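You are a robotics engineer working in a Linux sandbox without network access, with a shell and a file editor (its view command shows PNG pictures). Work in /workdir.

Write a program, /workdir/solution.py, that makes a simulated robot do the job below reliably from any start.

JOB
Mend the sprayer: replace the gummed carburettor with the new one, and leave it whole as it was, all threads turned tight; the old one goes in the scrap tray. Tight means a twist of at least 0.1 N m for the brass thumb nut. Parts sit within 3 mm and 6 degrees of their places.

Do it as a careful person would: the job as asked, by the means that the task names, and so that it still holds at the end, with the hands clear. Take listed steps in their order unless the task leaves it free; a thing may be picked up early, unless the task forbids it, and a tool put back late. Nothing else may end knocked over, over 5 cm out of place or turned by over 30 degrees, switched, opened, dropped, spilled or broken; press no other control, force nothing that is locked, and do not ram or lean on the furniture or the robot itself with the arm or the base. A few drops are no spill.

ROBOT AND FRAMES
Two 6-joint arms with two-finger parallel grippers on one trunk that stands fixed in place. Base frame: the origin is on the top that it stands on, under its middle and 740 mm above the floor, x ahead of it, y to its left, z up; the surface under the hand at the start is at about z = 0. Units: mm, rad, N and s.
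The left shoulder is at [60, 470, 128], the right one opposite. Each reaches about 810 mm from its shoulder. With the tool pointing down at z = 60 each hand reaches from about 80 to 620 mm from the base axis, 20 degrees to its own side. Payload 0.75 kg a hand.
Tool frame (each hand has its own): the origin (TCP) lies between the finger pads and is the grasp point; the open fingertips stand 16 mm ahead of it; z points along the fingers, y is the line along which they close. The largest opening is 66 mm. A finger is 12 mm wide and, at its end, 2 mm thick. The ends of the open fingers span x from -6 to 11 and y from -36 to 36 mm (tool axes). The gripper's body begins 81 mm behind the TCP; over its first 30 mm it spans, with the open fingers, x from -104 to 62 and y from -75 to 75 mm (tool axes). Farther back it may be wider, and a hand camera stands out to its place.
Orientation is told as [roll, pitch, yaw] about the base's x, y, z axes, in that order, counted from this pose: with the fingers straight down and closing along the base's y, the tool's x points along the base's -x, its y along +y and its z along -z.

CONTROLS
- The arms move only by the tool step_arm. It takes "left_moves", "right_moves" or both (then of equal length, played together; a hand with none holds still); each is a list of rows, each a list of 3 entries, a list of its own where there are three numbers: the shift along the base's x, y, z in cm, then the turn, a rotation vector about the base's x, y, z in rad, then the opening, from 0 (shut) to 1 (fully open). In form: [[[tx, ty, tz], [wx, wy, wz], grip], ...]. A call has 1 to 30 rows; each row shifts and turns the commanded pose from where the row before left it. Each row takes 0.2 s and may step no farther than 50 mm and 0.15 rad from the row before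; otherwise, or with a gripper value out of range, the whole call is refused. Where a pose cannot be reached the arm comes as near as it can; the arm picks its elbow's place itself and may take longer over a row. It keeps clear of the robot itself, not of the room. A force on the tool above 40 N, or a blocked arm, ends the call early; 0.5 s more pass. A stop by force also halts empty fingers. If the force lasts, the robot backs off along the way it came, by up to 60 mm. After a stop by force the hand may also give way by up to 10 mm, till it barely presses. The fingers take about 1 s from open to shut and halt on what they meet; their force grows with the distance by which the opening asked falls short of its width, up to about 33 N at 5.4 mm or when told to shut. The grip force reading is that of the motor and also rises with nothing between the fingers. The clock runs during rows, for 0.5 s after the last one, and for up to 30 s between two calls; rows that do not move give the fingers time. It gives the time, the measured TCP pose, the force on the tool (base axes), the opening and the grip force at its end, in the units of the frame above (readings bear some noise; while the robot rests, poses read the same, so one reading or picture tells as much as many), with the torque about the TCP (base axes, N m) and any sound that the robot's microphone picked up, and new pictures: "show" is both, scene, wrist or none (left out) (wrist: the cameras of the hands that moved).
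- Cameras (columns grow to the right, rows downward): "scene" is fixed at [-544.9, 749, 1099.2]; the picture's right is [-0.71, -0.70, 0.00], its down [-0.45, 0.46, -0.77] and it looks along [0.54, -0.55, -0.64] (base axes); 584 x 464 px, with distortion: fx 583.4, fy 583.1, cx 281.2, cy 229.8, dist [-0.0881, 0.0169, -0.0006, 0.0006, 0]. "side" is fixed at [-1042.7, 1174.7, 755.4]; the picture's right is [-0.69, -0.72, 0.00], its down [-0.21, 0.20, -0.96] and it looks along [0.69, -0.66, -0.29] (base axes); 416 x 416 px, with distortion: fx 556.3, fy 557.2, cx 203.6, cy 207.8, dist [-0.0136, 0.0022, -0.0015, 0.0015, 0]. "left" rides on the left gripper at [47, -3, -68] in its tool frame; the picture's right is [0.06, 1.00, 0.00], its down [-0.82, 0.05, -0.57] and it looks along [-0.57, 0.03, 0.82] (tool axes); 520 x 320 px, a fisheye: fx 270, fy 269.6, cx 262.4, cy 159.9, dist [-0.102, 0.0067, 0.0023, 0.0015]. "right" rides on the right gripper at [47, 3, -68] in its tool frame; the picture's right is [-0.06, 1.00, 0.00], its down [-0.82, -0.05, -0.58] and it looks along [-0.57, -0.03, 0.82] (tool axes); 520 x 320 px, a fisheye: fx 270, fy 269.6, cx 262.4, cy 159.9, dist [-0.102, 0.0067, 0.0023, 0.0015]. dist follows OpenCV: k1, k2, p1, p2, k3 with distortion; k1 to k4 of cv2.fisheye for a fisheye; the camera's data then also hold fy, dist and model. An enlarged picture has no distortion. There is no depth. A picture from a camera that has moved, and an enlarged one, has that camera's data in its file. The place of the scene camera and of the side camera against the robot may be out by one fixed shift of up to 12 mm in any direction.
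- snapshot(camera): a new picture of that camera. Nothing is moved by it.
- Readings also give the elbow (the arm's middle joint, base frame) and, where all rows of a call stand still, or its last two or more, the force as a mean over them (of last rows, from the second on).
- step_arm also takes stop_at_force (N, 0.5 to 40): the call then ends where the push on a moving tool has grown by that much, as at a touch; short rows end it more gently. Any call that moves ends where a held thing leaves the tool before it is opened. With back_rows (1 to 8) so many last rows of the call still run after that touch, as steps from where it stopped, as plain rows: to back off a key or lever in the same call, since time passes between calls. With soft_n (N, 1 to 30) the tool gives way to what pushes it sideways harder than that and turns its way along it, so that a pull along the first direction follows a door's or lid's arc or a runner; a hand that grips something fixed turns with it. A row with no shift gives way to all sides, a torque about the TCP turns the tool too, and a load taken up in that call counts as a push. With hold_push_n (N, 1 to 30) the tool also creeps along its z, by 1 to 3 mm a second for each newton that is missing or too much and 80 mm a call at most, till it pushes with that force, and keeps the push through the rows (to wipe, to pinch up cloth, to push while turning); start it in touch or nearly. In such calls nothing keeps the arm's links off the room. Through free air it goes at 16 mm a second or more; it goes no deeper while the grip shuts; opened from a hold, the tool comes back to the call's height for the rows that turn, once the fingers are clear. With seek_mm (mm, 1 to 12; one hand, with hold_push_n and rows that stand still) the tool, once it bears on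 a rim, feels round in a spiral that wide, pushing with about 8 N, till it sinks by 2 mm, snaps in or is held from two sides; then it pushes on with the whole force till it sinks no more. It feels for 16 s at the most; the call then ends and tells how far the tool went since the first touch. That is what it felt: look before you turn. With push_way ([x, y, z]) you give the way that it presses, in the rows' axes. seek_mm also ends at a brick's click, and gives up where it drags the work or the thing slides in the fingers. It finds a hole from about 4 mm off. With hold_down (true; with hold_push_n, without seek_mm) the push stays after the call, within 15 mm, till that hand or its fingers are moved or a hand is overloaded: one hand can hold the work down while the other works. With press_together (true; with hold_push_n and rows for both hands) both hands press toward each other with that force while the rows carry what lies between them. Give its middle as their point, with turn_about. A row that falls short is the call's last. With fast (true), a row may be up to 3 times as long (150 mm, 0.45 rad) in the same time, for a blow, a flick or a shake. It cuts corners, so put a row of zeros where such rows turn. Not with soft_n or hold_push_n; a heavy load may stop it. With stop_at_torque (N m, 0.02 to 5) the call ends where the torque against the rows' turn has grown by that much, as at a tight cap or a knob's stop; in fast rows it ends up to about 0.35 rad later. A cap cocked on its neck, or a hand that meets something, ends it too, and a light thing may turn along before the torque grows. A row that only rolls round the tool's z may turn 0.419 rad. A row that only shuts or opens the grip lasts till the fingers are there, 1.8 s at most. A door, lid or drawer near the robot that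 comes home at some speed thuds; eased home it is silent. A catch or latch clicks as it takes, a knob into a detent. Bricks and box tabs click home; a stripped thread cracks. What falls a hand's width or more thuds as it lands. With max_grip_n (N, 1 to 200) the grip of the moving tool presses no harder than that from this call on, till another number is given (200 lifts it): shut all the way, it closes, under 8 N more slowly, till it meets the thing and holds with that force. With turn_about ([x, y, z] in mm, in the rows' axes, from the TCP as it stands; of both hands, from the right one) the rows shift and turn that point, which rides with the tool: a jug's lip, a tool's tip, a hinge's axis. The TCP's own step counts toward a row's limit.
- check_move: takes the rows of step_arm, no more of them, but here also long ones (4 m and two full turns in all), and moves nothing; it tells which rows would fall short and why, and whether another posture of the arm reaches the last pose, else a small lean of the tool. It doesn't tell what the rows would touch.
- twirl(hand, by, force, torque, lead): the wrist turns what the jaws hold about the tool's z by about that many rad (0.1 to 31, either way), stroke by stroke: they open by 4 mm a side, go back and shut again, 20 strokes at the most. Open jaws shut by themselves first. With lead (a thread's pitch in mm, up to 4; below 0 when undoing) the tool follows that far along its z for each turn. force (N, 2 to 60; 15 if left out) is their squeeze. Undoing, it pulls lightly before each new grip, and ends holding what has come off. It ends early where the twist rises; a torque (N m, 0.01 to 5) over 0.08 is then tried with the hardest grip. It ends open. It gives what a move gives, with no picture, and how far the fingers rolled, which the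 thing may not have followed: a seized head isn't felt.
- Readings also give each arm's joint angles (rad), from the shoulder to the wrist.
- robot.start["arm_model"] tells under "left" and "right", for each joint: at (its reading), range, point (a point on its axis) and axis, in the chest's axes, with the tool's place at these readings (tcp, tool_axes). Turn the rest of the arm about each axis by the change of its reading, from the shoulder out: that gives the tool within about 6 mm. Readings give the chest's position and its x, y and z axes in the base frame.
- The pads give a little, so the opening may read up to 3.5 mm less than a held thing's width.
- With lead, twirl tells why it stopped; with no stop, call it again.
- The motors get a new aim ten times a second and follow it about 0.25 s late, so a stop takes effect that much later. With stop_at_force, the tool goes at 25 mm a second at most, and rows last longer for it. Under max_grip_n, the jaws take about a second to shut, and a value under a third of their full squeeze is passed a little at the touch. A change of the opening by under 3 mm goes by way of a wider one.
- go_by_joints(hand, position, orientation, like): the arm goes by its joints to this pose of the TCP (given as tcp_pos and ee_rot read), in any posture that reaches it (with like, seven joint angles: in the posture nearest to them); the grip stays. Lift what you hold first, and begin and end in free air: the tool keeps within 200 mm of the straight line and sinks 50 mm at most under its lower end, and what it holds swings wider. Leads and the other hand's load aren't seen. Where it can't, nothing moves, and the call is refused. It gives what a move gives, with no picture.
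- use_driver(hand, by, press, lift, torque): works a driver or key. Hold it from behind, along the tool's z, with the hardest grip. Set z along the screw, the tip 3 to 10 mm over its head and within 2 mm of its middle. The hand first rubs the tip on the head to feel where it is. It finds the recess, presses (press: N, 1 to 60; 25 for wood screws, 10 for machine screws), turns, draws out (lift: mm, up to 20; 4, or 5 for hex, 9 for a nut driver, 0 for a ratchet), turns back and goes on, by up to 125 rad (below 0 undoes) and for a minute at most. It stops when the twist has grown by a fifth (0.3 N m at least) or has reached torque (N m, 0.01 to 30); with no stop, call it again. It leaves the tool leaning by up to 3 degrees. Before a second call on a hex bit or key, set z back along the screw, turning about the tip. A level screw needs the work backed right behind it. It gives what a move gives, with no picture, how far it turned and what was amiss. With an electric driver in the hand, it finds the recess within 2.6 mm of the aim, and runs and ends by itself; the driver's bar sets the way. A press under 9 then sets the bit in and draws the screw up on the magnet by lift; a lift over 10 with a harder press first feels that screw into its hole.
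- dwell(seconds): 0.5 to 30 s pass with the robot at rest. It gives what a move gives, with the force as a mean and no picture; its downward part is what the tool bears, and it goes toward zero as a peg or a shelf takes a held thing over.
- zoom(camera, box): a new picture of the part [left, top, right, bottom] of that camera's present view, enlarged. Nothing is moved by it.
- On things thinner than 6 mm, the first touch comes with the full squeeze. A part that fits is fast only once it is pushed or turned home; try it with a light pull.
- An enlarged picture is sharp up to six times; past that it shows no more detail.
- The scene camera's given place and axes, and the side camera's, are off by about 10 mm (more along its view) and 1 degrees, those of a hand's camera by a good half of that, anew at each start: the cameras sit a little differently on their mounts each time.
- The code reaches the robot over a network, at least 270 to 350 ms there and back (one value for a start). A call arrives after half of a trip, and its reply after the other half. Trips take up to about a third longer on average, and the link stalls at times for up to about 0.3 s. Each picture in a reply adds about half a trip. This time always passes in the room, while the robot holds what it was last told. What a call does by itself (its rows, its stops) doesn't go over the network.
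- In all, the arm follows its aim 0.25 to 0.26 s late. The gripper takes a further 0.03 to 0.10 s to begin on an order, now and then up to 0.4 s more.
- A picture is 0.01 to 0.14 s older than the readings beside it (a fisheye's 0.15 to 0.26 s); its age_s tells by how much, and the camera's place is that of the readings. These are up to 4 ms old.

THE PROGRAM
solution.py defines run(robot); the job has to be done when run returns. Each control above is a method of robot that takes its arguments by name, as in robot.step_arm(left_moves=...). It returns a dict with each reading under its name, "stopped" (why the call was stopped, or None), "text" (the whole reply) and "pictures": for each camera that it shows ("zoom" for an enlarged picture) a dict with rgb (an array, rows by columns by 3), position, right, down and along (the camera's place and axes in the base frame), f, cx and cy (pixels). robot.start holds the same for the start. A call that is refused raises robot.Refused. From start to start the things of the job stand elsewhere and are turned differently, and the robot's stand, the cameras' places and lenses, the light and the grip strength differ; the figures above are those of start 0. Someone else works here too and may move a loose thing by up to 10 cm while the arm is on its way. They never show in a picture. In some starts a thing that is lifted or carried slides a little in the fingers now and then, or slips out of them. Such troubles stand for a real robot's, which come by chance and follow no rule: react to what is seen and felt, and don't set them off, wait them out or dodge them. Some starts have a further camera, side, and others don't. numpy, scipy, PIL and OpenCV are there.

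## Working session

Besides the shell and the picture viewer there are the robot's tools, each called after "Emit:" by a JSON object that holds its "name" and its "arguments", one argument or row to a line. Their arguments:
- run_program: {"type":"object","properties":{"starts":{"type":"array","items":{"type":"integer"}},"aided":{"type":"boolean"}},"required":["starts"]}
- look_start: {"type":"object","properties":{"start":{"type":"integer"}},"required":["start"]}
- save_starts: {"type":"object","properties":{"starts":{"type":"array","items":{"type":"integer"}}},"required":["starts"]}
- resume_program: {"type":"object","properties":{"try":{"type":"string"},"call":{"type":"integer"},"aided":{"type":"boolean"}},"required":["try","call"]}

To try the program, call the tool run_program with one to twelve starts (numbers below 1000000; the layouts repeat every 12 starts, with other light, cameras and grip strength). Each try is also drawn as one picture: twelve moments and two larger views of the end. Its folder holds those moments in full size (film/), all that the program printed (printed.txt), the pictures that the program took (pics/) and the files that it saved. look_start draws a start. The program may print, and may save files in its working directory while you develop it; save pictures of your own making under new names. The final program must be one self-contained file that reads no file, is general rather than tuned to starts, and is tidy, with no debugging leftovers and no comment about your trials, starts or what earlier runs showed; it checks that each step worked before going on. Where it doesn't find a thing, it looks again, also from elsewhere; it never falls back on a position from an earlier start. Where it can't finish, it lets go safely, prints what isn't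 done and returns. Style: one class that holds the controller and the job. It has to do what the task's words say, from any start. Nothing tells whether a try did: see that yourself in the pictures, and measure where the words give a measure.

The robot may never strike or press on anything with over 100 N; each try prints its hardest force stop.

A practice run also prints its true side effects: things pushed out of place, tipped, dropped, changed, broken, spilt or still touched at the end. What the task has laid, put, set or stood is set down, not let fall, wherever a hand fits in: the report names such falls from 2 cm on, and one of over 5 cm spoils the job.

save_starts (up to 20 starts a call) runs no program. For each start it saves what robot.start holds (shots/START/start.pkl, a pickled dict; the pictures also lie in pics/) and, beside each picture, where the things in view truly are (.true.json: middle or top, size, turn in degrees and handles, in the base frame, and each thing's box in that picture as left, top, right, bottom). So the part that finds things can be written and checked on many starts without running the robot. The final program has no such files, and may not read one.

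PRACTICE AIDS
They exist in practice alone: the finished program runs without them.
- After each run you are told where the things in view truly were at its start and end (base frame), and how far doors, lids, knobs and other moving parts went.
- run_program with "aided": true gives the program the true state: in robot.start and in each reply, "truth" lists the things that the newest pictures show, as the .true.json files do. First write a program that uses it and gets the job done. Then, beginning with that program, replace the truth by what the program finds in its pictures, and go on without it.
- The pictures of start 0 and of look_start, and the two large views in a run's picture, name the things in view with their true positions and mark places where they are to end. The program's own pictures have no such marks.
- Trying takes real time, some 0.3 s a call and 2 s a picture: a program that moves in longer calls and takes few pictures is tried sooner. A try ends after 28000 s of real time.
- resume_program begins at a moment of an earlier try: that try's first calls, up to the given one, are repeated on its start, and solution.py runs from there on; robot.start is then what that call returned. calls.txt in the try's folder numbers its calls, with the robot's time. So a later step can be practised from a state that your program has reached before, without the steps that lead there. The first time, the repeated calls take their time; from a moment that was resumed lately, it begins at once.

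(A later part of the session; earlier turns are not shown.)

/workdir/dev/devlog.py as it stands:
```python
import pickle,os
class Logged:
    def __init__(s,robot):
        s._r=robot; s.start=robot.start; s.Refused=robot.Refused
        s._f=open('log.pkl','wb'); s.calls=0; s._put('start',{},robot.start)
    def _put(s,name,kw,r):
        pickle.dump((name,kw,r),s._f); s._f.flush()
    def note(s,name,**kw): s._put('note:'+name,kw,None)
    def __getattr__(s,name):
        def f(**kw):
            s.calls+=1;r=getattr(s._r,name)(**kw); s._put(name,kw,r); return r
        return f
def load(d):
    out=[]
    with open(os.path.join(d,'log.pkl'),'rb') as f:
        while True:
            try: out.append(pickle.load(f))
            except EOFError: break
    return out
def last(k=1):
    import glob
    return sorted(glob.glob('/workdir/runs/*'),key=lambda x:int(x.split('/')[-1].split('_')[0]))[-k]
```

```bash
cd /workdir; sed -n 660,1260p prog.py
```

```text
EMPTY_HOUSING = flat_form(tub(12, 3.5, holes(3.35) + [circle(7.5)]), 12, 55.4, 1,
                          [("part", 10, patch(-38, 38, -28, 28), 14, 1)])


def make_carb(name, at, bulb):
    return SimpleNamespace(
        name=name, kind="carb", at=at, seat=level(0, 0, CARB_Z), shape=CARB, turns=angles(36), fallen=False, forms=[],
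        height=30, hollow=0, boxes=[box(-24, 24, -14, 19, 5, 25, 5), box(-2, 2, -26, -20, 13, 17, 7)],
        pattern=[("part", 26, patch(-28, 28, -18, 19), 16, 1), (bulb, 18, circle(6.5, (0, -27)), 0, 0.4)],
        grasps=grasps(56.3, 12, (np.pi / 2, -np.pi / 2), (0, 0.2, -0.2, 0.4, -0.4), handy=True)
        + grasps(56.3, 14, (np.pi / 2, -np.pi / 2), (0.6, -0.6)))


def make_tray():
    return SimpleNamespace(
        name="scrap tray", kind="tray", at="lost", turns=angles(24, np.pi), height=24, forms=[],
        pattern=[("red", 20, patch(-70, 70, -60, 60), 16, 1)],
        boxes=[box(x - 2, x + 2, -60, 60, 0, 24) for x in (-68, 68)]
        + [box(-70, 70, y - 2, y + 2, 0, 24) for y in (-58, 58)])


def make_leaflet():
    def strip(colour, x0, x1, z, weight):
        return colour, z, patch(x0, x1, 0.728 * z - 108, 0.728 * z - 84), 0, weight

    face = [strip("other", -210, 210, 25, 1)] + [strip("print", -210, 210, z, 0.7) for z in (80, 160, 230)]
    ends = [strip("print", x - 16, x + 16, z, -0.25) for z in (20, 120, 220) for x in (-232, 232)]
    edges = [("other", 0, patch(-210, 210, -122, -100), 0, -1.5), ("print", 265, patch(-210, 210, 110, 140), 0, -1)]
    return SimpleNamespace(
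        name="leaflet", kind="leaflet", at="lost", turns=angles(72), pattern=face + ends + edges,
        boxes=[box(-210, 210, 0, 0, 0, 328, 12, pose((0, -96, 0), rx(-0.63))), box(-210, 210, 40, 96, 0, 200, 12)])


ROOM = 18.0
HOVER = 100.0
STROKE = 5.6
NUT_GRIP = 30.0
ROUND_NUT = 34.0
TIGHT = 0.16
# How far, along and about its own axes, a thing may be from where it is expected.
FIXED, LEVEL, ASLANT = np.zeros(6), np.array([4, 4, 0, 0, 0, 0.12]), np.array([4, 4, 3, 0.1, 0.1, 0.12])


class Mechanic:
    """Drives both arms through the job.

    The arms' readings are off by millimetres and degrees, so each picture of a known shape also updates a belief
    about those errors and about the engine's place; all poses here are true poses under that belief.
    A thing is at the "engine", "loose" (T in the base frame), in a hand (T in the tool's frame),
    in the "tray", or "lost" (T is where it was last). The foam rides in the "housing" unless that has had a fall.
    """

    def __init__(self, robot):
        self.robot = robot
        self.now = robot.start
        self.grip = {hand: 1.0 for hand in SIDE}
        self.told = {hand: DOWN for hand in SIDE}
        self.mount, self.tints, self.glimpses = {}, {}, {}
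        self.edge = {hand: FOOT for hand in SIDE}
        self.belief = np.zeros(33)
        self.spread = sigmas(*ARM_SPREAD, *ARM_SPREAD, 0, 0, 0)
        self.main = None
        self.hold = {}
        self.slack = SLACK
        self.troubled = self.spilt = False
        self.overview, self.taken, self.mistaken, self.missed = [], [], [], []
        self.nuts = [make_nut(-STUD), make_nut(STUD)]
        self.cover, self.foam, self.housing = make_cover(), make_foam(), make_housing()
        self.old = make_carb("gummed carburettor", "engine", "part")
        self.new = make_carb("new carburettor", "lost", "orange")
        self.tray, self.leaflet = make_tray(), make_leaflet()
        self.parts = [self.old, self.new, self.housing, self.foam, self.cover, *self.nuts]
        self.things = self.parts + [self.tray, self.leaflet]

    # ------------------------------------------------------------ the job

    def jobs(self):
        first, second = self.nuts
        return [("find the sprayer", self.survey),
                ("take off the first nut", self.park, first),
                ("take off the second nut", self.park, second),
                ("take off the filter cover", self.park, self.cover),
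                ("take off the filter housing", self.park, self.housing),
                ("put the gummed carburettor in the scrap tray", self.scrap, self.old),
                ("fit the new carburettor", self.slide_on, self.new),
                ("refit the filter housing", self.slide_on, self.housing),
                ("refit the filter foam", self.refit_foam),
                ("refit the filter cover", self.slide_on, self.cover),
                ("tighten the first nut", self.screw_on, first),
                ("tighten the second nut", self.screw_on, second)]

    def work(self):
        jobs = self.jobs()
        while jobs and self.persist(*jobs[0]):
            jobs.pop(0)
        for hand in SIDE:
            self.persist(f"clear the {hand} hand", self.clear, hand)
        print("Not done: " + "; ".join(job[0] for job in jobs) if jobs else "The sprayer is mended.")

    def persist(self, what, step, *things):
        for _ in range(8):
            try:
                if self.troubled:
                    self.troubled = False
                    self.recover()
                step(*things)
                return True
            except (RuntimeError, self.robot.Refused) as trouble:
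                self.troubled = True
                print(f"Trying to {what}: {trouble}")
        return False

    def recover(self):
        """Opens each hand that has no part firmly in it, and lifts the hands clear."""
        for hand in SIDE:
            part = self.load(hand)
            if part and not self.holds(hand):
                self.lose(part)
            if not self.load(hand):
                self.play(hand, [min(max(self.opening(hand) + 14, 36), JAWS)], max_grip_n=200)
            here = self.tool(hand)
            self.rise(hand, 280 if apart(here, self.engine()) < 50 else 140)

    def clear(self, hand):
        part = self.load(hand)
        if part:
            self.set_down(part, self.free_spot(part))
        self.rest(hand)

    def park(self, part):
        if part.at == "engine":
            self.take_off(part)
        else:
            self.fetch(self.main, part)
        self.set_down(part, self.free_spot(part))

    def scrap(self, part):
        for _ in range(4):
            if self.tray.at == "lost":
                self.seek(self.tray)
            rooms = {hand: self.tray_spot(hand, part, inv(part.grasps[0].T))[0] for hand in SIDE}
            hand = self.main if rooms[self.main] > 0.6 * ROOM else max(SIDE, key=rooms.get)
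            self.fetch(hand, part, "tray")
            if part.at == "tray":
                return
            spot = self.tray_spot(hand, part, part.T)[1]
            self.travel(hand, self.hover(hand, spot @ inv(part.T)))
            if self.stays(self.tray, self.look(hand)):
                self.set_down(part, spot)
                if part.at == "tray":
                    return
        raise RuntimeError("the scrap tray is not where it was")

    def slide_on(self, part):
        """Lowers a part with two holes over the studs till it rests on its seat."""
        hand = self.main
        self.fetch(hand, part, "engine")
        if part.at == "engine":
            return
        self.travel(hand, self.engine(250) @ inv(part.T))
        entry = STUD_TIP - part.hollow
        for shift in ((0, 0), (0, 0), (0, 1.5), (0, -1.5), (1.5, 0), (-1.5, 0)):
            self.check_hold(part)
            self.line_up(hand, self.engine(entry) @ pose((*shift, 0)) @ inv(part.T), 0.6)
            if self.lower(part, entry - 12, touch=False) < 6:
                self.lower(part, part.seat[2, 3], 10)
                self.check_hold(part)
                if self.height(part) < part.seat[2, 3] + 4:
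                    break
            self.play(hand, steps((0, 0, STUD_TIP + 24 - self.height(part)), pace=5))
        else:
            self.set_down(part, self.free_spot(part))
            raise RuntimeError(f"the {part.name} does not go over the studs")
        self.release(part, "engine")
        self.rise(hand, 250)
        if not self.inspect(hand):
            part.at = "lost"
            raise RuntimeError(f"the {part.name} is not seen on its seat")

    def refit_foam(self):
        if self.foam.at != "housing":
            self.slide_on(self.foam)

    def screw_on(self, nut):
        hand = self.main
        self.fetch(hand, nut, "engine")
        if nut.at == hand:
            self.start_thread(nut)
        for _ in range(3):
            self.run_down(nut)
            if self.tighten(nut):
                break
        else:
            raise RuntimeError("the nut does not get tight")
        self.rise(hand, 260)
        if not self.confirms(lambda: self.inspect(hand) and self.sits(nut)):
            raise RuntimeError("the nut is not down on the cover")

    # ------------------------------------------------------------ nuts

    def wound(self, T, way):
        """The tool's pose over the part at T with the wrist wound back for a stroke in (1) or out (-1)."""
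        hand = self.main
        out = T[:2, 3] - shoulder(hand)[:2]
        return downward(*T[:3, 3], np.arctan2(out[1], out[0]) + way * STROKE / 2)

    def over_nut(self, nut, way, risen=0.0):
        return self.wound(raised(self.engine() @ nut.seat, 21 + risen), way) @ pose((-1, 0, 0))

    def roll(self, hand, angle, pace=0.41):
        n = int(abs(angle) / pace) + 1
        return [(np.zeros(3), self.told[hand][:, 2] * angle / n)] * n

    def wind_back(self, nut, way):
        """Lets go of the nut and winds the wrist back for the next stroke, centred again if it has rolled aside."""
        hand = self.main
        here, stud = self.tool(hand), self.engine() @ nut.seat
        if apart(here, stud) > 3.5:
            self.play(hand, [ROUND_NUT])
            self.aim(hand, downward(*stud[:2, 3], here[2, 3], heading(here)), 1.2, 4)
        angle = -way * STROKE / 2 - SIDE[hand] * joints(hand, self.reading(hand))[5]
        self.play(hand, [ROUND_NUT] + self.roll(hand, angle))

    def comes_off(self):
        """Pulls lightly on the held nut; where it stays, the hand goes back."""
        hand = self.main
        z = self.tool(hand)[2, 3]
        for pull in (10, 4):
            self.play(hand, steps((0, 0, pull), pace=4))
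        if self.tool(hand)[2, 3] > z + 4.5:
            return True
        self.play(hand, steps((0, 0, -14), pace=4))
        return False

    def unscrew(self, nut):
        hand = self.main
        for stroke in range(12):
            self.grasp(hand, nut.grasps[0])
            self.play(hand, self.roll(hand, -STROKE))
            if stroke >= 5 and self.comes_off():
                return
            self.wind_back(nut, -1)
            if stroke == 3:
                self.aim(hand, self.over_nut(nut, -1, 3.5), 0.8)
        raise RuntimeError("the nut does not come off")

    def start_thread(self, nut):
        hand = self.main
        stud = self.engine() @ nut.seat
        self.travel(hand, self.wound(raised(stud, 66), 1))
        for _ in range(3):
            self.check_hold(nut)
            if not self.ready(nut):
                raise RuntimeError("the nut has shifted in the fingers")
            self.inspect(hand)
            stud = self.engine() @ nut.seat
            self.line_up(hand, self.wound(raised(stud, STUD_TIP - NUT_Z), 1) @ pose(-nut.T[:3, 3]), 0.5)
            self.lower(nut, NUT_Z + THREAD, 6)
            self.play(hand, self.roll(hand, STROKE))
            if not self.comes_off():
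                nut.at = "engine"
                return
            self.rise(hand, 260)
            self.play(hand, self.roll(hand, -STROKE))
        self.set_down(nut, self.free_spot(nut))
        raise RuntimeError("the nut does not take the thread")

    def run_down(self, nut):
        """Turns the nut in till the twist grows, at half the pace where it may seat."""
        hand = self.main
        if apart(self.tool(hand), self.engine() @ nut.seat) > 5 or self.tool(hand)[2, 3] > NUT_Z + 35:
            self.reach_for(nut, lambda: self.over_nut(nut, 1, 2))
        for stroke in range(8):
            self.wind_back(nut, 1)
            if stroke in (1, 4):
                self.aim(hand, self.over_nut(nut, 1, 2.5), 0.8, 2)
            self.grasp(hand, nut.grasps[0], NUT_GRIP)
            if self.play(hand, self.roll(hand, STROKE, 0.41 if 0 < stroke < 4 else 0.2), stop_at_torque=0.12):
                return

    def tighten(self, nut):
        """Turns the seated nut on in small steps; tells whether the twist gets TIGHT above the wrist's friction."""
        hand = self.main

        def step():
            self.play(hand, self.roll(hand, 0.06))
            return self.now[hand + "_ft_torque"][2]

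        self.wind_back(nut, 1)
        self.aim(hand, self.over_nut(nut, 1, 2), 0.8, 2)
        idle = np.mean([step() for _ in range(5)][1:])
        self.grasp(hand, nut.grasps[0], NUT_GRIP)
        firm = 0
        for _ in range(16):
            firm += step() - idle > TIGHT
            if firm == 3:
                break
        self.play(hand, [ROUND_NUT])
        return firm == 3

    # ------------------------------------------------------------ taking and putting

    def load(self, hand):
        return next((part for part in self.parts if part.at == hand), None)

    def holds(self, hand, within=5):
        return abs(self.opening(hand) - self.hold[hand].width) < within and self.now[hand + "_grip_force"] > 5

    def ready(self, part):
        """Whether the part is held so that it can be fitted."""
        grasp = self.hold[part.at]
        straight = np.linalg.norm(part.T[:2, 3] - [1, 0]) < 2.5 and -part.T[2, 2] > np.cos(0.1)
        return self.serves(part, grasp) and not grasp.then and (straight or part.kind != "nut")

    def height(self, part):
        return (self.tool(part.at) @ part.T)[2, 3]

    def stack(self):
        """The parts that are on the studs under the nuts, from the lowest up."""
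        return [part for part in self.parts if part.at == "engine" and part.kind != "nut"]

    def top(self):
        return max([CARB_Z] + [part.seat[2, 3] + part.height for part in self.stack()])

    def in_tray(self, T, margin=0):
        return (abs(carry(inv(self.tray.T), T[:3, 3])[:2]) + margin < (66, 56)).all()

    def lying(self, part, T):
        """The part's level pose on what is under T: the engine's top, the tray's floor or the bench."""
        on_top = T[2, 3] > HOVER and (abs(carry(inv(self.engine()), T[:3, 3])[:2]) < (42, 32)).all()
        floor = self.top() if on_top else TRAY_FLOOR * (self.tray.at == "loose" and self.in_tray(T))
        return level(*T[:2, 3], floor, yaw_of(T) if len(part.turns) > 1 else 0)

    def lose(self, part):
        part.at, part.T, part.fallen = "lost", self.lying(part, self.tool(part.at) @ part.T), True

    def fetch(self, hand, part, end=None):
        """Gets the part into that hand, ready to be fitted, unless it turns up at its end.

        Where it lies awkwardly, either hand first moves it to a better place or tips it over.
        """
        enough = 0.5 * ROOM
        for _ in range(28):
            if part.at == end or (part.at == hand and self.ready(part)):
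                return
            if part is self.housing and self.spilt:
                self.park(self.foam)
                self.spilt = False
            elif part.at == "lost":
                self.seek(part)
            elif part.at in SIDE:
                tipped = part.grasps[0].then or self.hold[part.at].then
                self.set_down(part, self.free_spot(part, part.at if tipped else hand))
                enough = 0
            elif part.at == "engine":
                self.take_off(part)
            else:
                takers = SIDE if part.grasps[0].then else [hand]
                ways = [(*self.best_grasp(h, part, part.T, serving=True), h) for h in takers]
                if max(way[0] for way in ways) < enough:
                    ways += [(*self.best_grasp(h, part, part.T), h) for h in (hand, OTHER[hand])]
                room, grasp, taker = max(ways, key=lambda way: way[0])
                if room < 0 and self.make_room(part, room):
                    continue
                try:
                    self.pick_up(part, room, grasp, taker)
                except RuntimeError:
                    self.missed.append((taker, grasp))
                    raise
        raise RuntimeError(f"the {part.name} cannot be got hold of")

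    def make_room(self, part, room):
        """Parks a neighbour that crowds the part and is easier to get at; tells whether there was one."""
        for other in self.parts:
            if other is not part and other.at == "loose" and apart(other.T, part.T) < 90:
                if max(self.best_grasp(hand, other, other.T)[0] for hand in SIDE) > max(room + 6, -8):
                    self.park(other)
                    return True
        return False

    def grasp(self, hand, grasp, force=200):
        self.hold[hand] = grasp
        self.play(hand, [0], max_grip_n=force)
        if not self.holds(hand, 3):
            raise RuntimeError(f"the fingers close to {self.opening(hand):.0f} mm instead of {grasp.width:.0f}")

    def release(self, part, at):
        hand = part.at
        part.at, part.T = at, self.lying(part, self.tool(hand) @ part.T)
        self.play(hand, [self.hold[hand].jaws])

    def check_hold(self, part):
        """Measures how the part lies midway between the fingers: it can slide along them and turn about their line."""
        hand = part.at
        if not self.holds(hand):
            raise RuntimeError(f"the {part.name} has left the fingers")
        view = self.look(hand, load=False)
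        part.T[1, 3] = 0
        A = np.array([untwist(inv(part.T) @ twist(e) @ part.T) for e in np.eye(6) * 1e-4]).T / 1e-4
        spread = A @ sigmas(2.5, 0.3, 2.5, 0.015, 0.05, 0.02) @ A.T
        shape, rated = part.shape, []
        for sunk in (0,) if part.kind == "nut" else (0, 5, 10, 15):
            expected = inv(self.eye(hand)) @ part.T @ pose((0, 0, -sunk))
            found = best_fit(view, [expected] + slide(view, expected, shape, 24), shape, expected, spread)
            rated.append((worth(found) - 0.004 * sunk, found))
        best = max(rated, key=lambda r: r[0])[1]
        if best.score > 0.45:
            part.T = self.eye(hand) @ best.T

    def reach_for(self, part, goal):
        """Brings the open fingers round a part on the engine; goal() is the tool's pose by the newest belief."""
        hand = self.main
        self.grip[hand] = part.grasps[0].jaws / JAWS
        self.travel(hand, raised(goal(), 262 - goal()[2, 3]))
        if not self.confirms(lambda: self.inspect(hand)):
            raise RuntimeError("the engine's top does not look as expected")
        self.close_in(hand, part, goal())

    def close_in(self, hand, part, goal, up=UP):
        self.go(hand, raised(goal, part.height + 8, up))
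        self.aim(hand, raised(goal, part.height, up), 0.8, 4)
        self.right_up(hand, goal, 8)
        left = between(goal, self.tool(hand))[0] @ up
        for short in (4, 0, 0, 0):
            self.play(hand, steps((short - left) * up, pace=3), stop_at_force=12)
            before, left = left, between(goal, self.tool(hand))[0] @ up
            if left < 1.5 or (not short and 0.5 * before < left < 4):
                return
        raise RuntimeError(f"the fingers are held up over the {part.name}")

    def take_off(self, part):
        hand = self.main
        if part.kind == "nut":
            self.reach_for(part, lambda: self.over_nut(part, -1))
            self.unscrew(part)
            part.at, part.T = hand, pose((0, 0, 18), DOWN)
        else:
            grasp = min(part.grasps[:2], key=lambda g: abs(joints(hand, self.engine(NUT_Z) @ g.T)[5]))
            self.reach_for(part, lambda: self.engine() @ part.seat @ grasp.T)
            self.grasp(hand, grasp)
            part.at, part.T = hand, inv(self.tool(hand)) @ self.engine() @ part.seat
        self.lift(part)

    def lift(self, part):
        """Lifts a part that has just been grasped, slowly till it is clear of the studs or of its neighbours."""
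        hand = part.at
        part.fallen = bool(self.hold[hand].then)
        if self.height(part) > HOVER:
            self.play(hand, steps((0, 0, STUD_TIP + 12 - self.height(part)), pace=5))
            self.rise(hand, 246 + part.T[2, 3])
        else:
            self.rise(hand, self.tool(hand)[2, 3] + 24, 8)
            self.rise(hand, HOVER)
        self.check_hold(part)

    def pick_up(self, part, room, grasp, hand):
        """Takes a loose part; where it lies otherwise than thought, it only notes that."""
        if room < -8:
            part.at = "lost"
            self.mistaken.append(part.T)
            raise RuntimeError(f"there is no room for a hand at the {part.name}")
        self.grip[hand] = grasp.jaws / JAWS
        self.travel(hand, self.hover(hand, part.T @ grasp.T))
        before, shape = part.T, part.shape
        if not self.recognise(part, self.look(hand), before):
            return self.mistaken.append(before)
        if part.shape is not shape or apart(part.T, before) > 15 or abs(wrap(yaw_of(part.T) - yaw_of(before))) > 0.3:
            return
        self.go(hand, raised(part.T @ grasp.T, part.height + 14))
        if not self.measure(part, self.look(hand)):
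            return self.rise(hand, part.T[2, 3] + HOVER + 30)
        self.close_in(hand, part, part.T @ grasp.T, part.T[:3, 2])
        self.grasp(hand, grasp)
        self.mistaken, self.missed = [], []
        part.at, part.T = hand, inv(self.tool(hand)) @ part.T
        if grasp.then:
            vars(part).update(grasp.then[0])
            part.T = part.T @ grasp.then[1]
        self.lift(part)

    def set_down(self, part, spot):
        hand = part.at
        self.travel(hand, self.hover(hand, spot @ inv(part.T)))
        self.check_hold(part)
        self.go(hand, raised(spot, 42) @ inv(part.T))
        self.aim(hand, raised(spot, 36) @ inv(part.T), 2.5, 6)
        self.right_up(hand, spot @ inv(part.T), 10)
        if self.lower(part, spot[2, 3] + max(TIPS - part.T[2, 3], 0)) > 6:
            self.check_hold(part)
        if min(self.height(part), self.tool(hand)[2, 3] - TIPS) > spot[2, 3] + 7.5:
            self.taken.append(spot)
            if part is self.old:
                self.tray.at = "lost"
            raise RuntimeError(f"something is in the way under the {part.name}")
        self.release(part, "loose")
        self.rise(hand, HOVER + 20)
        if part is self.old:
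            self.note_scrapped(hand)

    def note_scrapped(self, hand):
        """Looks whether the old carburettor lies in the tray."""
        if self.in_tray(self.old.T, 14) and not self.stays(self.tray, self.look(hand)):
            self.seek(self.tray)
        if self.in_tray(self.old.T, 14):
            self.old.at = "tray"

    def lower(self, part, z, force=7, touch=True):
        """Lowers a held part to the height z, and on till it bears; tells how far above z it has stopped."""
        hand = part.at
        for _ in range(4):
            before = self.height(part)
            if touch and before > z + 12:
                self.play(hand, steps((0, 0, z + 7 - before), pace=4), stop_at_force=12)
            if not touch or self.height(part) < z + 12:
                self.play(hand, steps((0, 0, z - self.height(part) - 14 * touch), pace=1.3), stop_at_force=force)
            if self.height(part) < z + 2 or self.height(part) > before - 1:
                break
        return self.height(part) - z

    # ------------------------------------------------------------ choosing grasps, spots and ways

    def others(self, but):
        """The other things whose places are known, each with its pose."""
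        return [(thing, thing.T if thing.at == "loose" else self.engine() @ thing.seat)
                for thing in self.things if thing.at in ("engine", "loose") and thing is not but]

    def obstacles(self, but=None, floor=0.0):
        """Boxes round all that is known to stand higher than the floor."""
        if self.main is None:
            return ROBOT
        boxes = ROBOT + placed(self.engine(), ENGINE)
        boxes += [b for thing, T in self.others(but) for b in placed(T, thing.boxes)]
        return [b for b in boxes if skin(b, 2)[:, 2].max() > floor + 1]

    def reaches(self, hand, T, slack=0.0):
        q = joints(hand, T)
        q = q - joint_error(q, self.errors(hand))
        return bool((q > LEAST + slack).all() and (q < MOST - slack).all())

    def eased(self, hand, T):
        """T, leant about the TCP as far as it takes to keep the upper arm off a wall at the bench's end."""
        x, y = unit(T[:2, 3] - shoulder(hand)[:2])
        leant = T
        for _ in range(40):
            if overhang(joints(hand, leant)) < self.edge[hand]:
                break
            leant = pose(T[:3, 3], twist((0, 0, 0, -0.02 * y, 0.02 * x, 0))[:3, :3] @ leant[:3, :3])
        return leant

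    def ceiling(self, hand, T, z):
        """T raised to the height z, or as near to it as the arm gets with ease."""
        while z > T[2, 3] and not self.reaches(hand, self.eased(hand, raised(T, z - T[2, 3])), self.slack):
            z -= 6
        return self.eased(hand, raised(T, max(z - T[2, 3], 0)))

    def hover(self, hand, T):
        return self.ceiling(hand, T, T[2, 3] + HOVER)

    def rooms(self, hand, poses, boxes, opening, load=()):
        """At each pose of the tool, the least gap between the boxes and the arm with the boxes that it carries."""
        held = np.concatenate([np.zeros((0, 3))] + [skin(b) for b in load])
        balls = [arm_balls(hand, T, opening, joints(hand, T)) for T in poses]
        P = np.concatenate([np.r_[centres, carry(T, held)] for T, (centres, _) in zip(poses, balls)])
        gaps = np.minimum(distance(boxes, P), self.edge[hand] + 15 + SIDE[hand] * P[:, 1])
        return (gaps.reshape(len(poses), -1) - np.r_[balls[0][1], np.zeros(len(held))]).min(1)

    def shaft(self, hand, T, boxes, opening, load=()):
        """The room on the way straight down to T."""
        poses = [T] + [self.eased(hand, raised(T, dz)) for dz in (25, 50, 80)]
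        if overhang(joints(hand, T)) > self.edge[hand] + 5 or not all(self.reaches(hand, T) for T in poses):
            return -999.0
        return self.rooms(hand, poses, boxes, opening, load).min()

    def serves(self, part, grasp):
        """Whether the part can be fitted the right way round with that grasp."""
        any_way = part.kind == "nut" or part is self.old or bool(grasp.then)
        return grasp.handy and (any_way or self.reaches(self.main, self.engine(250) @ grasp.T))

    def best_grasp(self, hand, part, T, serving=False):
        """The room that the best grasp of the part at T leaves, and that grasp; one that has failed counts less."""
        boxes, here = self.obstacles(part, T[2, 3]), joints(hand, self.reading(hand))[5]
        rated = [(-np.inf, -999.0, None)]
        for grasp in part.grasps:
            if not serving or self.serves(part, grasp):
                room = min(self.shaft(hand, T @ grasp.T, boxes, grasp.jaws), ROOM)
                room -= 5 * sum(h == hand and g is grasp for h, g in self.missed)
                bother = 16 * np.arccos(-grasp.T[2, 2]) + 0.3 * abs(joints(hand, T @ grasp.T)[5] - here)
                bother += 0.1 * abs(grasp.T[0, 3]) + 3 * max(6 - room, 0)
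                rated.append((room - bother, room, grasp))
        return max(rated, key=lambda r: r[0])[1:]

    def tray_spot(self, hand, part, held):
        """The room at the best place in the tray for a part held like that, and that place."""
        boxes = self.obstacles(part)
        rated = []
        for x, y in ((0, 0), (14, 0), (-14, 0), (0, 8), (0, -8)):
            for turn in angles(12):
                spot = self.tray.T @ level(x, y, TRAY_FLOOR, turn)
                tool = spot @ inv(held)
                room = min(self.shaft(hand, tool, boxes, JAWS, placed(held, part.boxes)), ROOM)
                bother = 0.2 * np.hypot(x, y) + 0.5 * abs(joints(hand, tool)[5] - joints(hand, self.reading(hand))[5])
```

```bash
cd /workdir; cat dev/t44.py; cat dev/wrapper.py; sed -n 1,200p dev/dbg2.py; ls runs | tail -30
```

```text
import sys;sys.path.insert(0,'/workdir/dev');sys.path.insert(0,'/workdir')
import prog,devlog,numpy as np
from prog import *
class R:
    class Refused(Exception):pass
    def __init__(s,L):s.L=L;s.start=L[0][2];s.calls=0
    def __getattr__(s,name):
        if name.startswith('_'):raise AttributeError(name)
        def f(**k):
            s.calls+=1;e=s.L[s.calls];assert e[0]==name,(s.calls,e[0],name);return e[2]
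        return f
out=[]
class M(Mechanic):
    def follow(s,hand,goal):
        part=s.load(hand);held=placed(part.T,part.boxes) if part else ()
        out.append((round(s.rooms(hand,[goal],s.obstacles(),max(s.opening(hand),s.grip[hand]*JAWS),held)[0],1),sys._getframe(2).f_code.co_name))
        Mechanic.follow(s,hand,goal)
try:M(R(devlog.load(sys.argv[1]))).work()
except AssertionError as e:print('diverged',e)
print(sys.argv[1],len(out),sorted(out)[:4])
import sys
sys.path.insert(0,'/workdir/dev')
import dbg2
def run(robot):dbg2.main(robot)
import pickle,os,sys,time,numpy as np,cv2
sys.path.insert(0,'/workdir');sys.path.insert(0,'/workdir/dev')
import prog
from prog import *
from devlog import Logged
np.set_printoptions(precision=1,suppress=True,linewidth=220)
def ang(T):return np.degrees(Rotation.from_matrix(T[:3,:3]@DOWN).as_euler('xyz'))
def xyy(T):return np.r_[T[:3,3],np.degrees(yaw_of(T))]
class Log:
    f=None;n=0;dir='fits';fits=[];dump=None;job=''
def log(*a):
    print(*a,file=Log.f or sys.stdout,flush=True)
_fit=prog.fit
def fit_(view,T,shape,prior,spread,*a):
    r=_fit(view,T,shape,prior,spread,*a);r.spread=spread;Log.fits.append((view,shape,prior,r));return r
prog.fit=fit_
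_search=prog.search
def search_(views,pattern,centre,radius,cell,turns,floor=0.):
    t=time.time();r=_search(views,pattern,centre,radius,cell,turns,floor);T,s=r[0];log('    search',len(views),pattern[0][0],'%.2f'%s,xyy(T),'%.1fs'%(time.time()-t),'next %.2f'%r[1][1]);return r
prog.search=search_
def draw(tag):
    if not Log.fits:return
    view,shape,prior,b=max(Log.fits,key=lambda f:f[3].score-.004*f[3].doubt);Log.fits=[]
    x=untwist(inv(prior)@b.T)
    log('    fit',Log.n,tag,'%.2f'%b.score,'doubt %.1f'%b.doubt,x[:3],np.degrees(x[3:]))
    if Log.dir:
        im=cv2.resize(view.rgb,None,fx=2,fy=2,interpolation=cv2.INTER_CUBIC)
        P,_=outline(view,b.T,shape)
        for p in (project(view,carry(b.T,P))+.5)*2-.5:cv2.circle(im,(int(round(p[0])),int(round(p[1]))),1,(0,255,0),-1)
        os.makedirs(Log.dir,exist_ok=True);cv2.imwrite('%s/%03d_%s.jpg'%(Log.dir,Log.n,tag.replace(' ','_')),im[...,::-1])
    if Log.dump:
        pickle.dump(dict(n=Log.n,tag=tag,job=Log.job,rgb=view.rgb,f=view.f,c=view.c,dist=view.dist,blind=np.packbits(view.blind),T=b.T,prior=prior,spread=b.spread,shape=shape,score=b.score,doubt=b.doubt),Log.dump);Log.dump.flush()
    Log.n+=1
class Dbg(Mechanic):
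    first=0;last=99
    def play(s,h,moves,**o):
        f=sys._getframe(1).f_code.co_name
        if f in('go','rise'):f=sys._getframe(2).f_code.co_name+'.'+f
        try:return Mechanic.play(s,h,moves,**o)
        finally:
            r=s.now;T=s.tool(h)
            log('%3d t=%.0f %s %s n=%d'%(s.robot.calls,r['t'],h[0],f,len(moves)),T[:3,3],ang(T),'F',np.array(r[h+'_force']),'Mz',r[h+'_ft_torque'][2],'o',r[h+'_opening'],'g',r[h+'_grip_force'],(r['stopped'] or '')[11:75],*[l for l in r['text'].split('\n') if not l.startswith(('left','right','chest','t:','stopped'))])
    def jobs(s):return Mechanic.jobs(s)[s.first:s.last]
    def persist(s,what,*a):
        names=[j[0] for j in Mechanic.jobs(s)]
        if what in names and hasattr(s.robot,'_r'):
            pickle.dump({k:v for k,v in vars(s).items() if k not in('robot','first','last') and (k!='overview' or names.index(what)==1) and k!='glimpses'},open('ck%d.pkl'%names.index(what),'wb'))
        Log.job=what;log('==',what,'calls',s.robot.calls,'t=%.0f'%s.now['t'],'real %.0f'%(time.time()-s.t0))
        return Mechanic.persist(s,what,*a)
    def recover(s):
        log('RECOVER',[(p.name,p.at) for p in s.things]);Mechanic.recover(s)
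        if 'truth' in s.robot.start:
            t=s.robot.snapshot(camera='scene')['truth'];t=t['things'] if isinstance(t,dict) else t
            log('  TRUTH','; '.join('%s %s tilt %s'%(e['name'].split()[-1],e.get('centre',e.get('top')),e.get('tilt')) for e in t))
for name in('locate','check_hold','sits','find_mount'):
    def wrapm(name):
        def f(s,*a,**k):
            Log.fits=[];tag=name if name!='locate' else sys._getframe(1).f_code.co_name
            try:return getattr(Mechanic,name)(s,*a,**k)
            finally:
                draw(tag)
                if name=='check_hold':log('      held',a[0].T[:3,3],ang(a[0].T))
        return f
    setattr(Dbg,name,wrapm(name))
def main(robot,ck=None,first=0,last=99,cls=Dbg,calls=0):
    Log.f=open('trace.txt','w');Log.n=0;Log.dump=open('fits.pkl','wb')
    m=cls(Logged(robot));m.first,m.last=first,last;m.robot.calls=calls
    if ck:
        m.overview=pickle.load(open(os.path.dirname(ck)+'/ck1.pkl','rb'))['overview']
        vars(m).update(pickle.load(open(ck,'rb')))
        if 't' in robot.start:m.now=robot.start
    m.t0=time.time()
    m.work();log('END real %.0f'%(time.time()-m.t0))
    return m
048_start410
048_start411
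049_start412
049_start413
049_start414
049_start415
049_start416
049_start417
049_start418
049_start419
049_start420
049_start421
049_start422
049_start423
050_start500
050_start501
050_start502
050_start503
050_start504
050_start505
050_start506
050_start507
050_start508
050_start509
050_start510
050_start511
051_start502
051_start505
051_start507
051_start508
```

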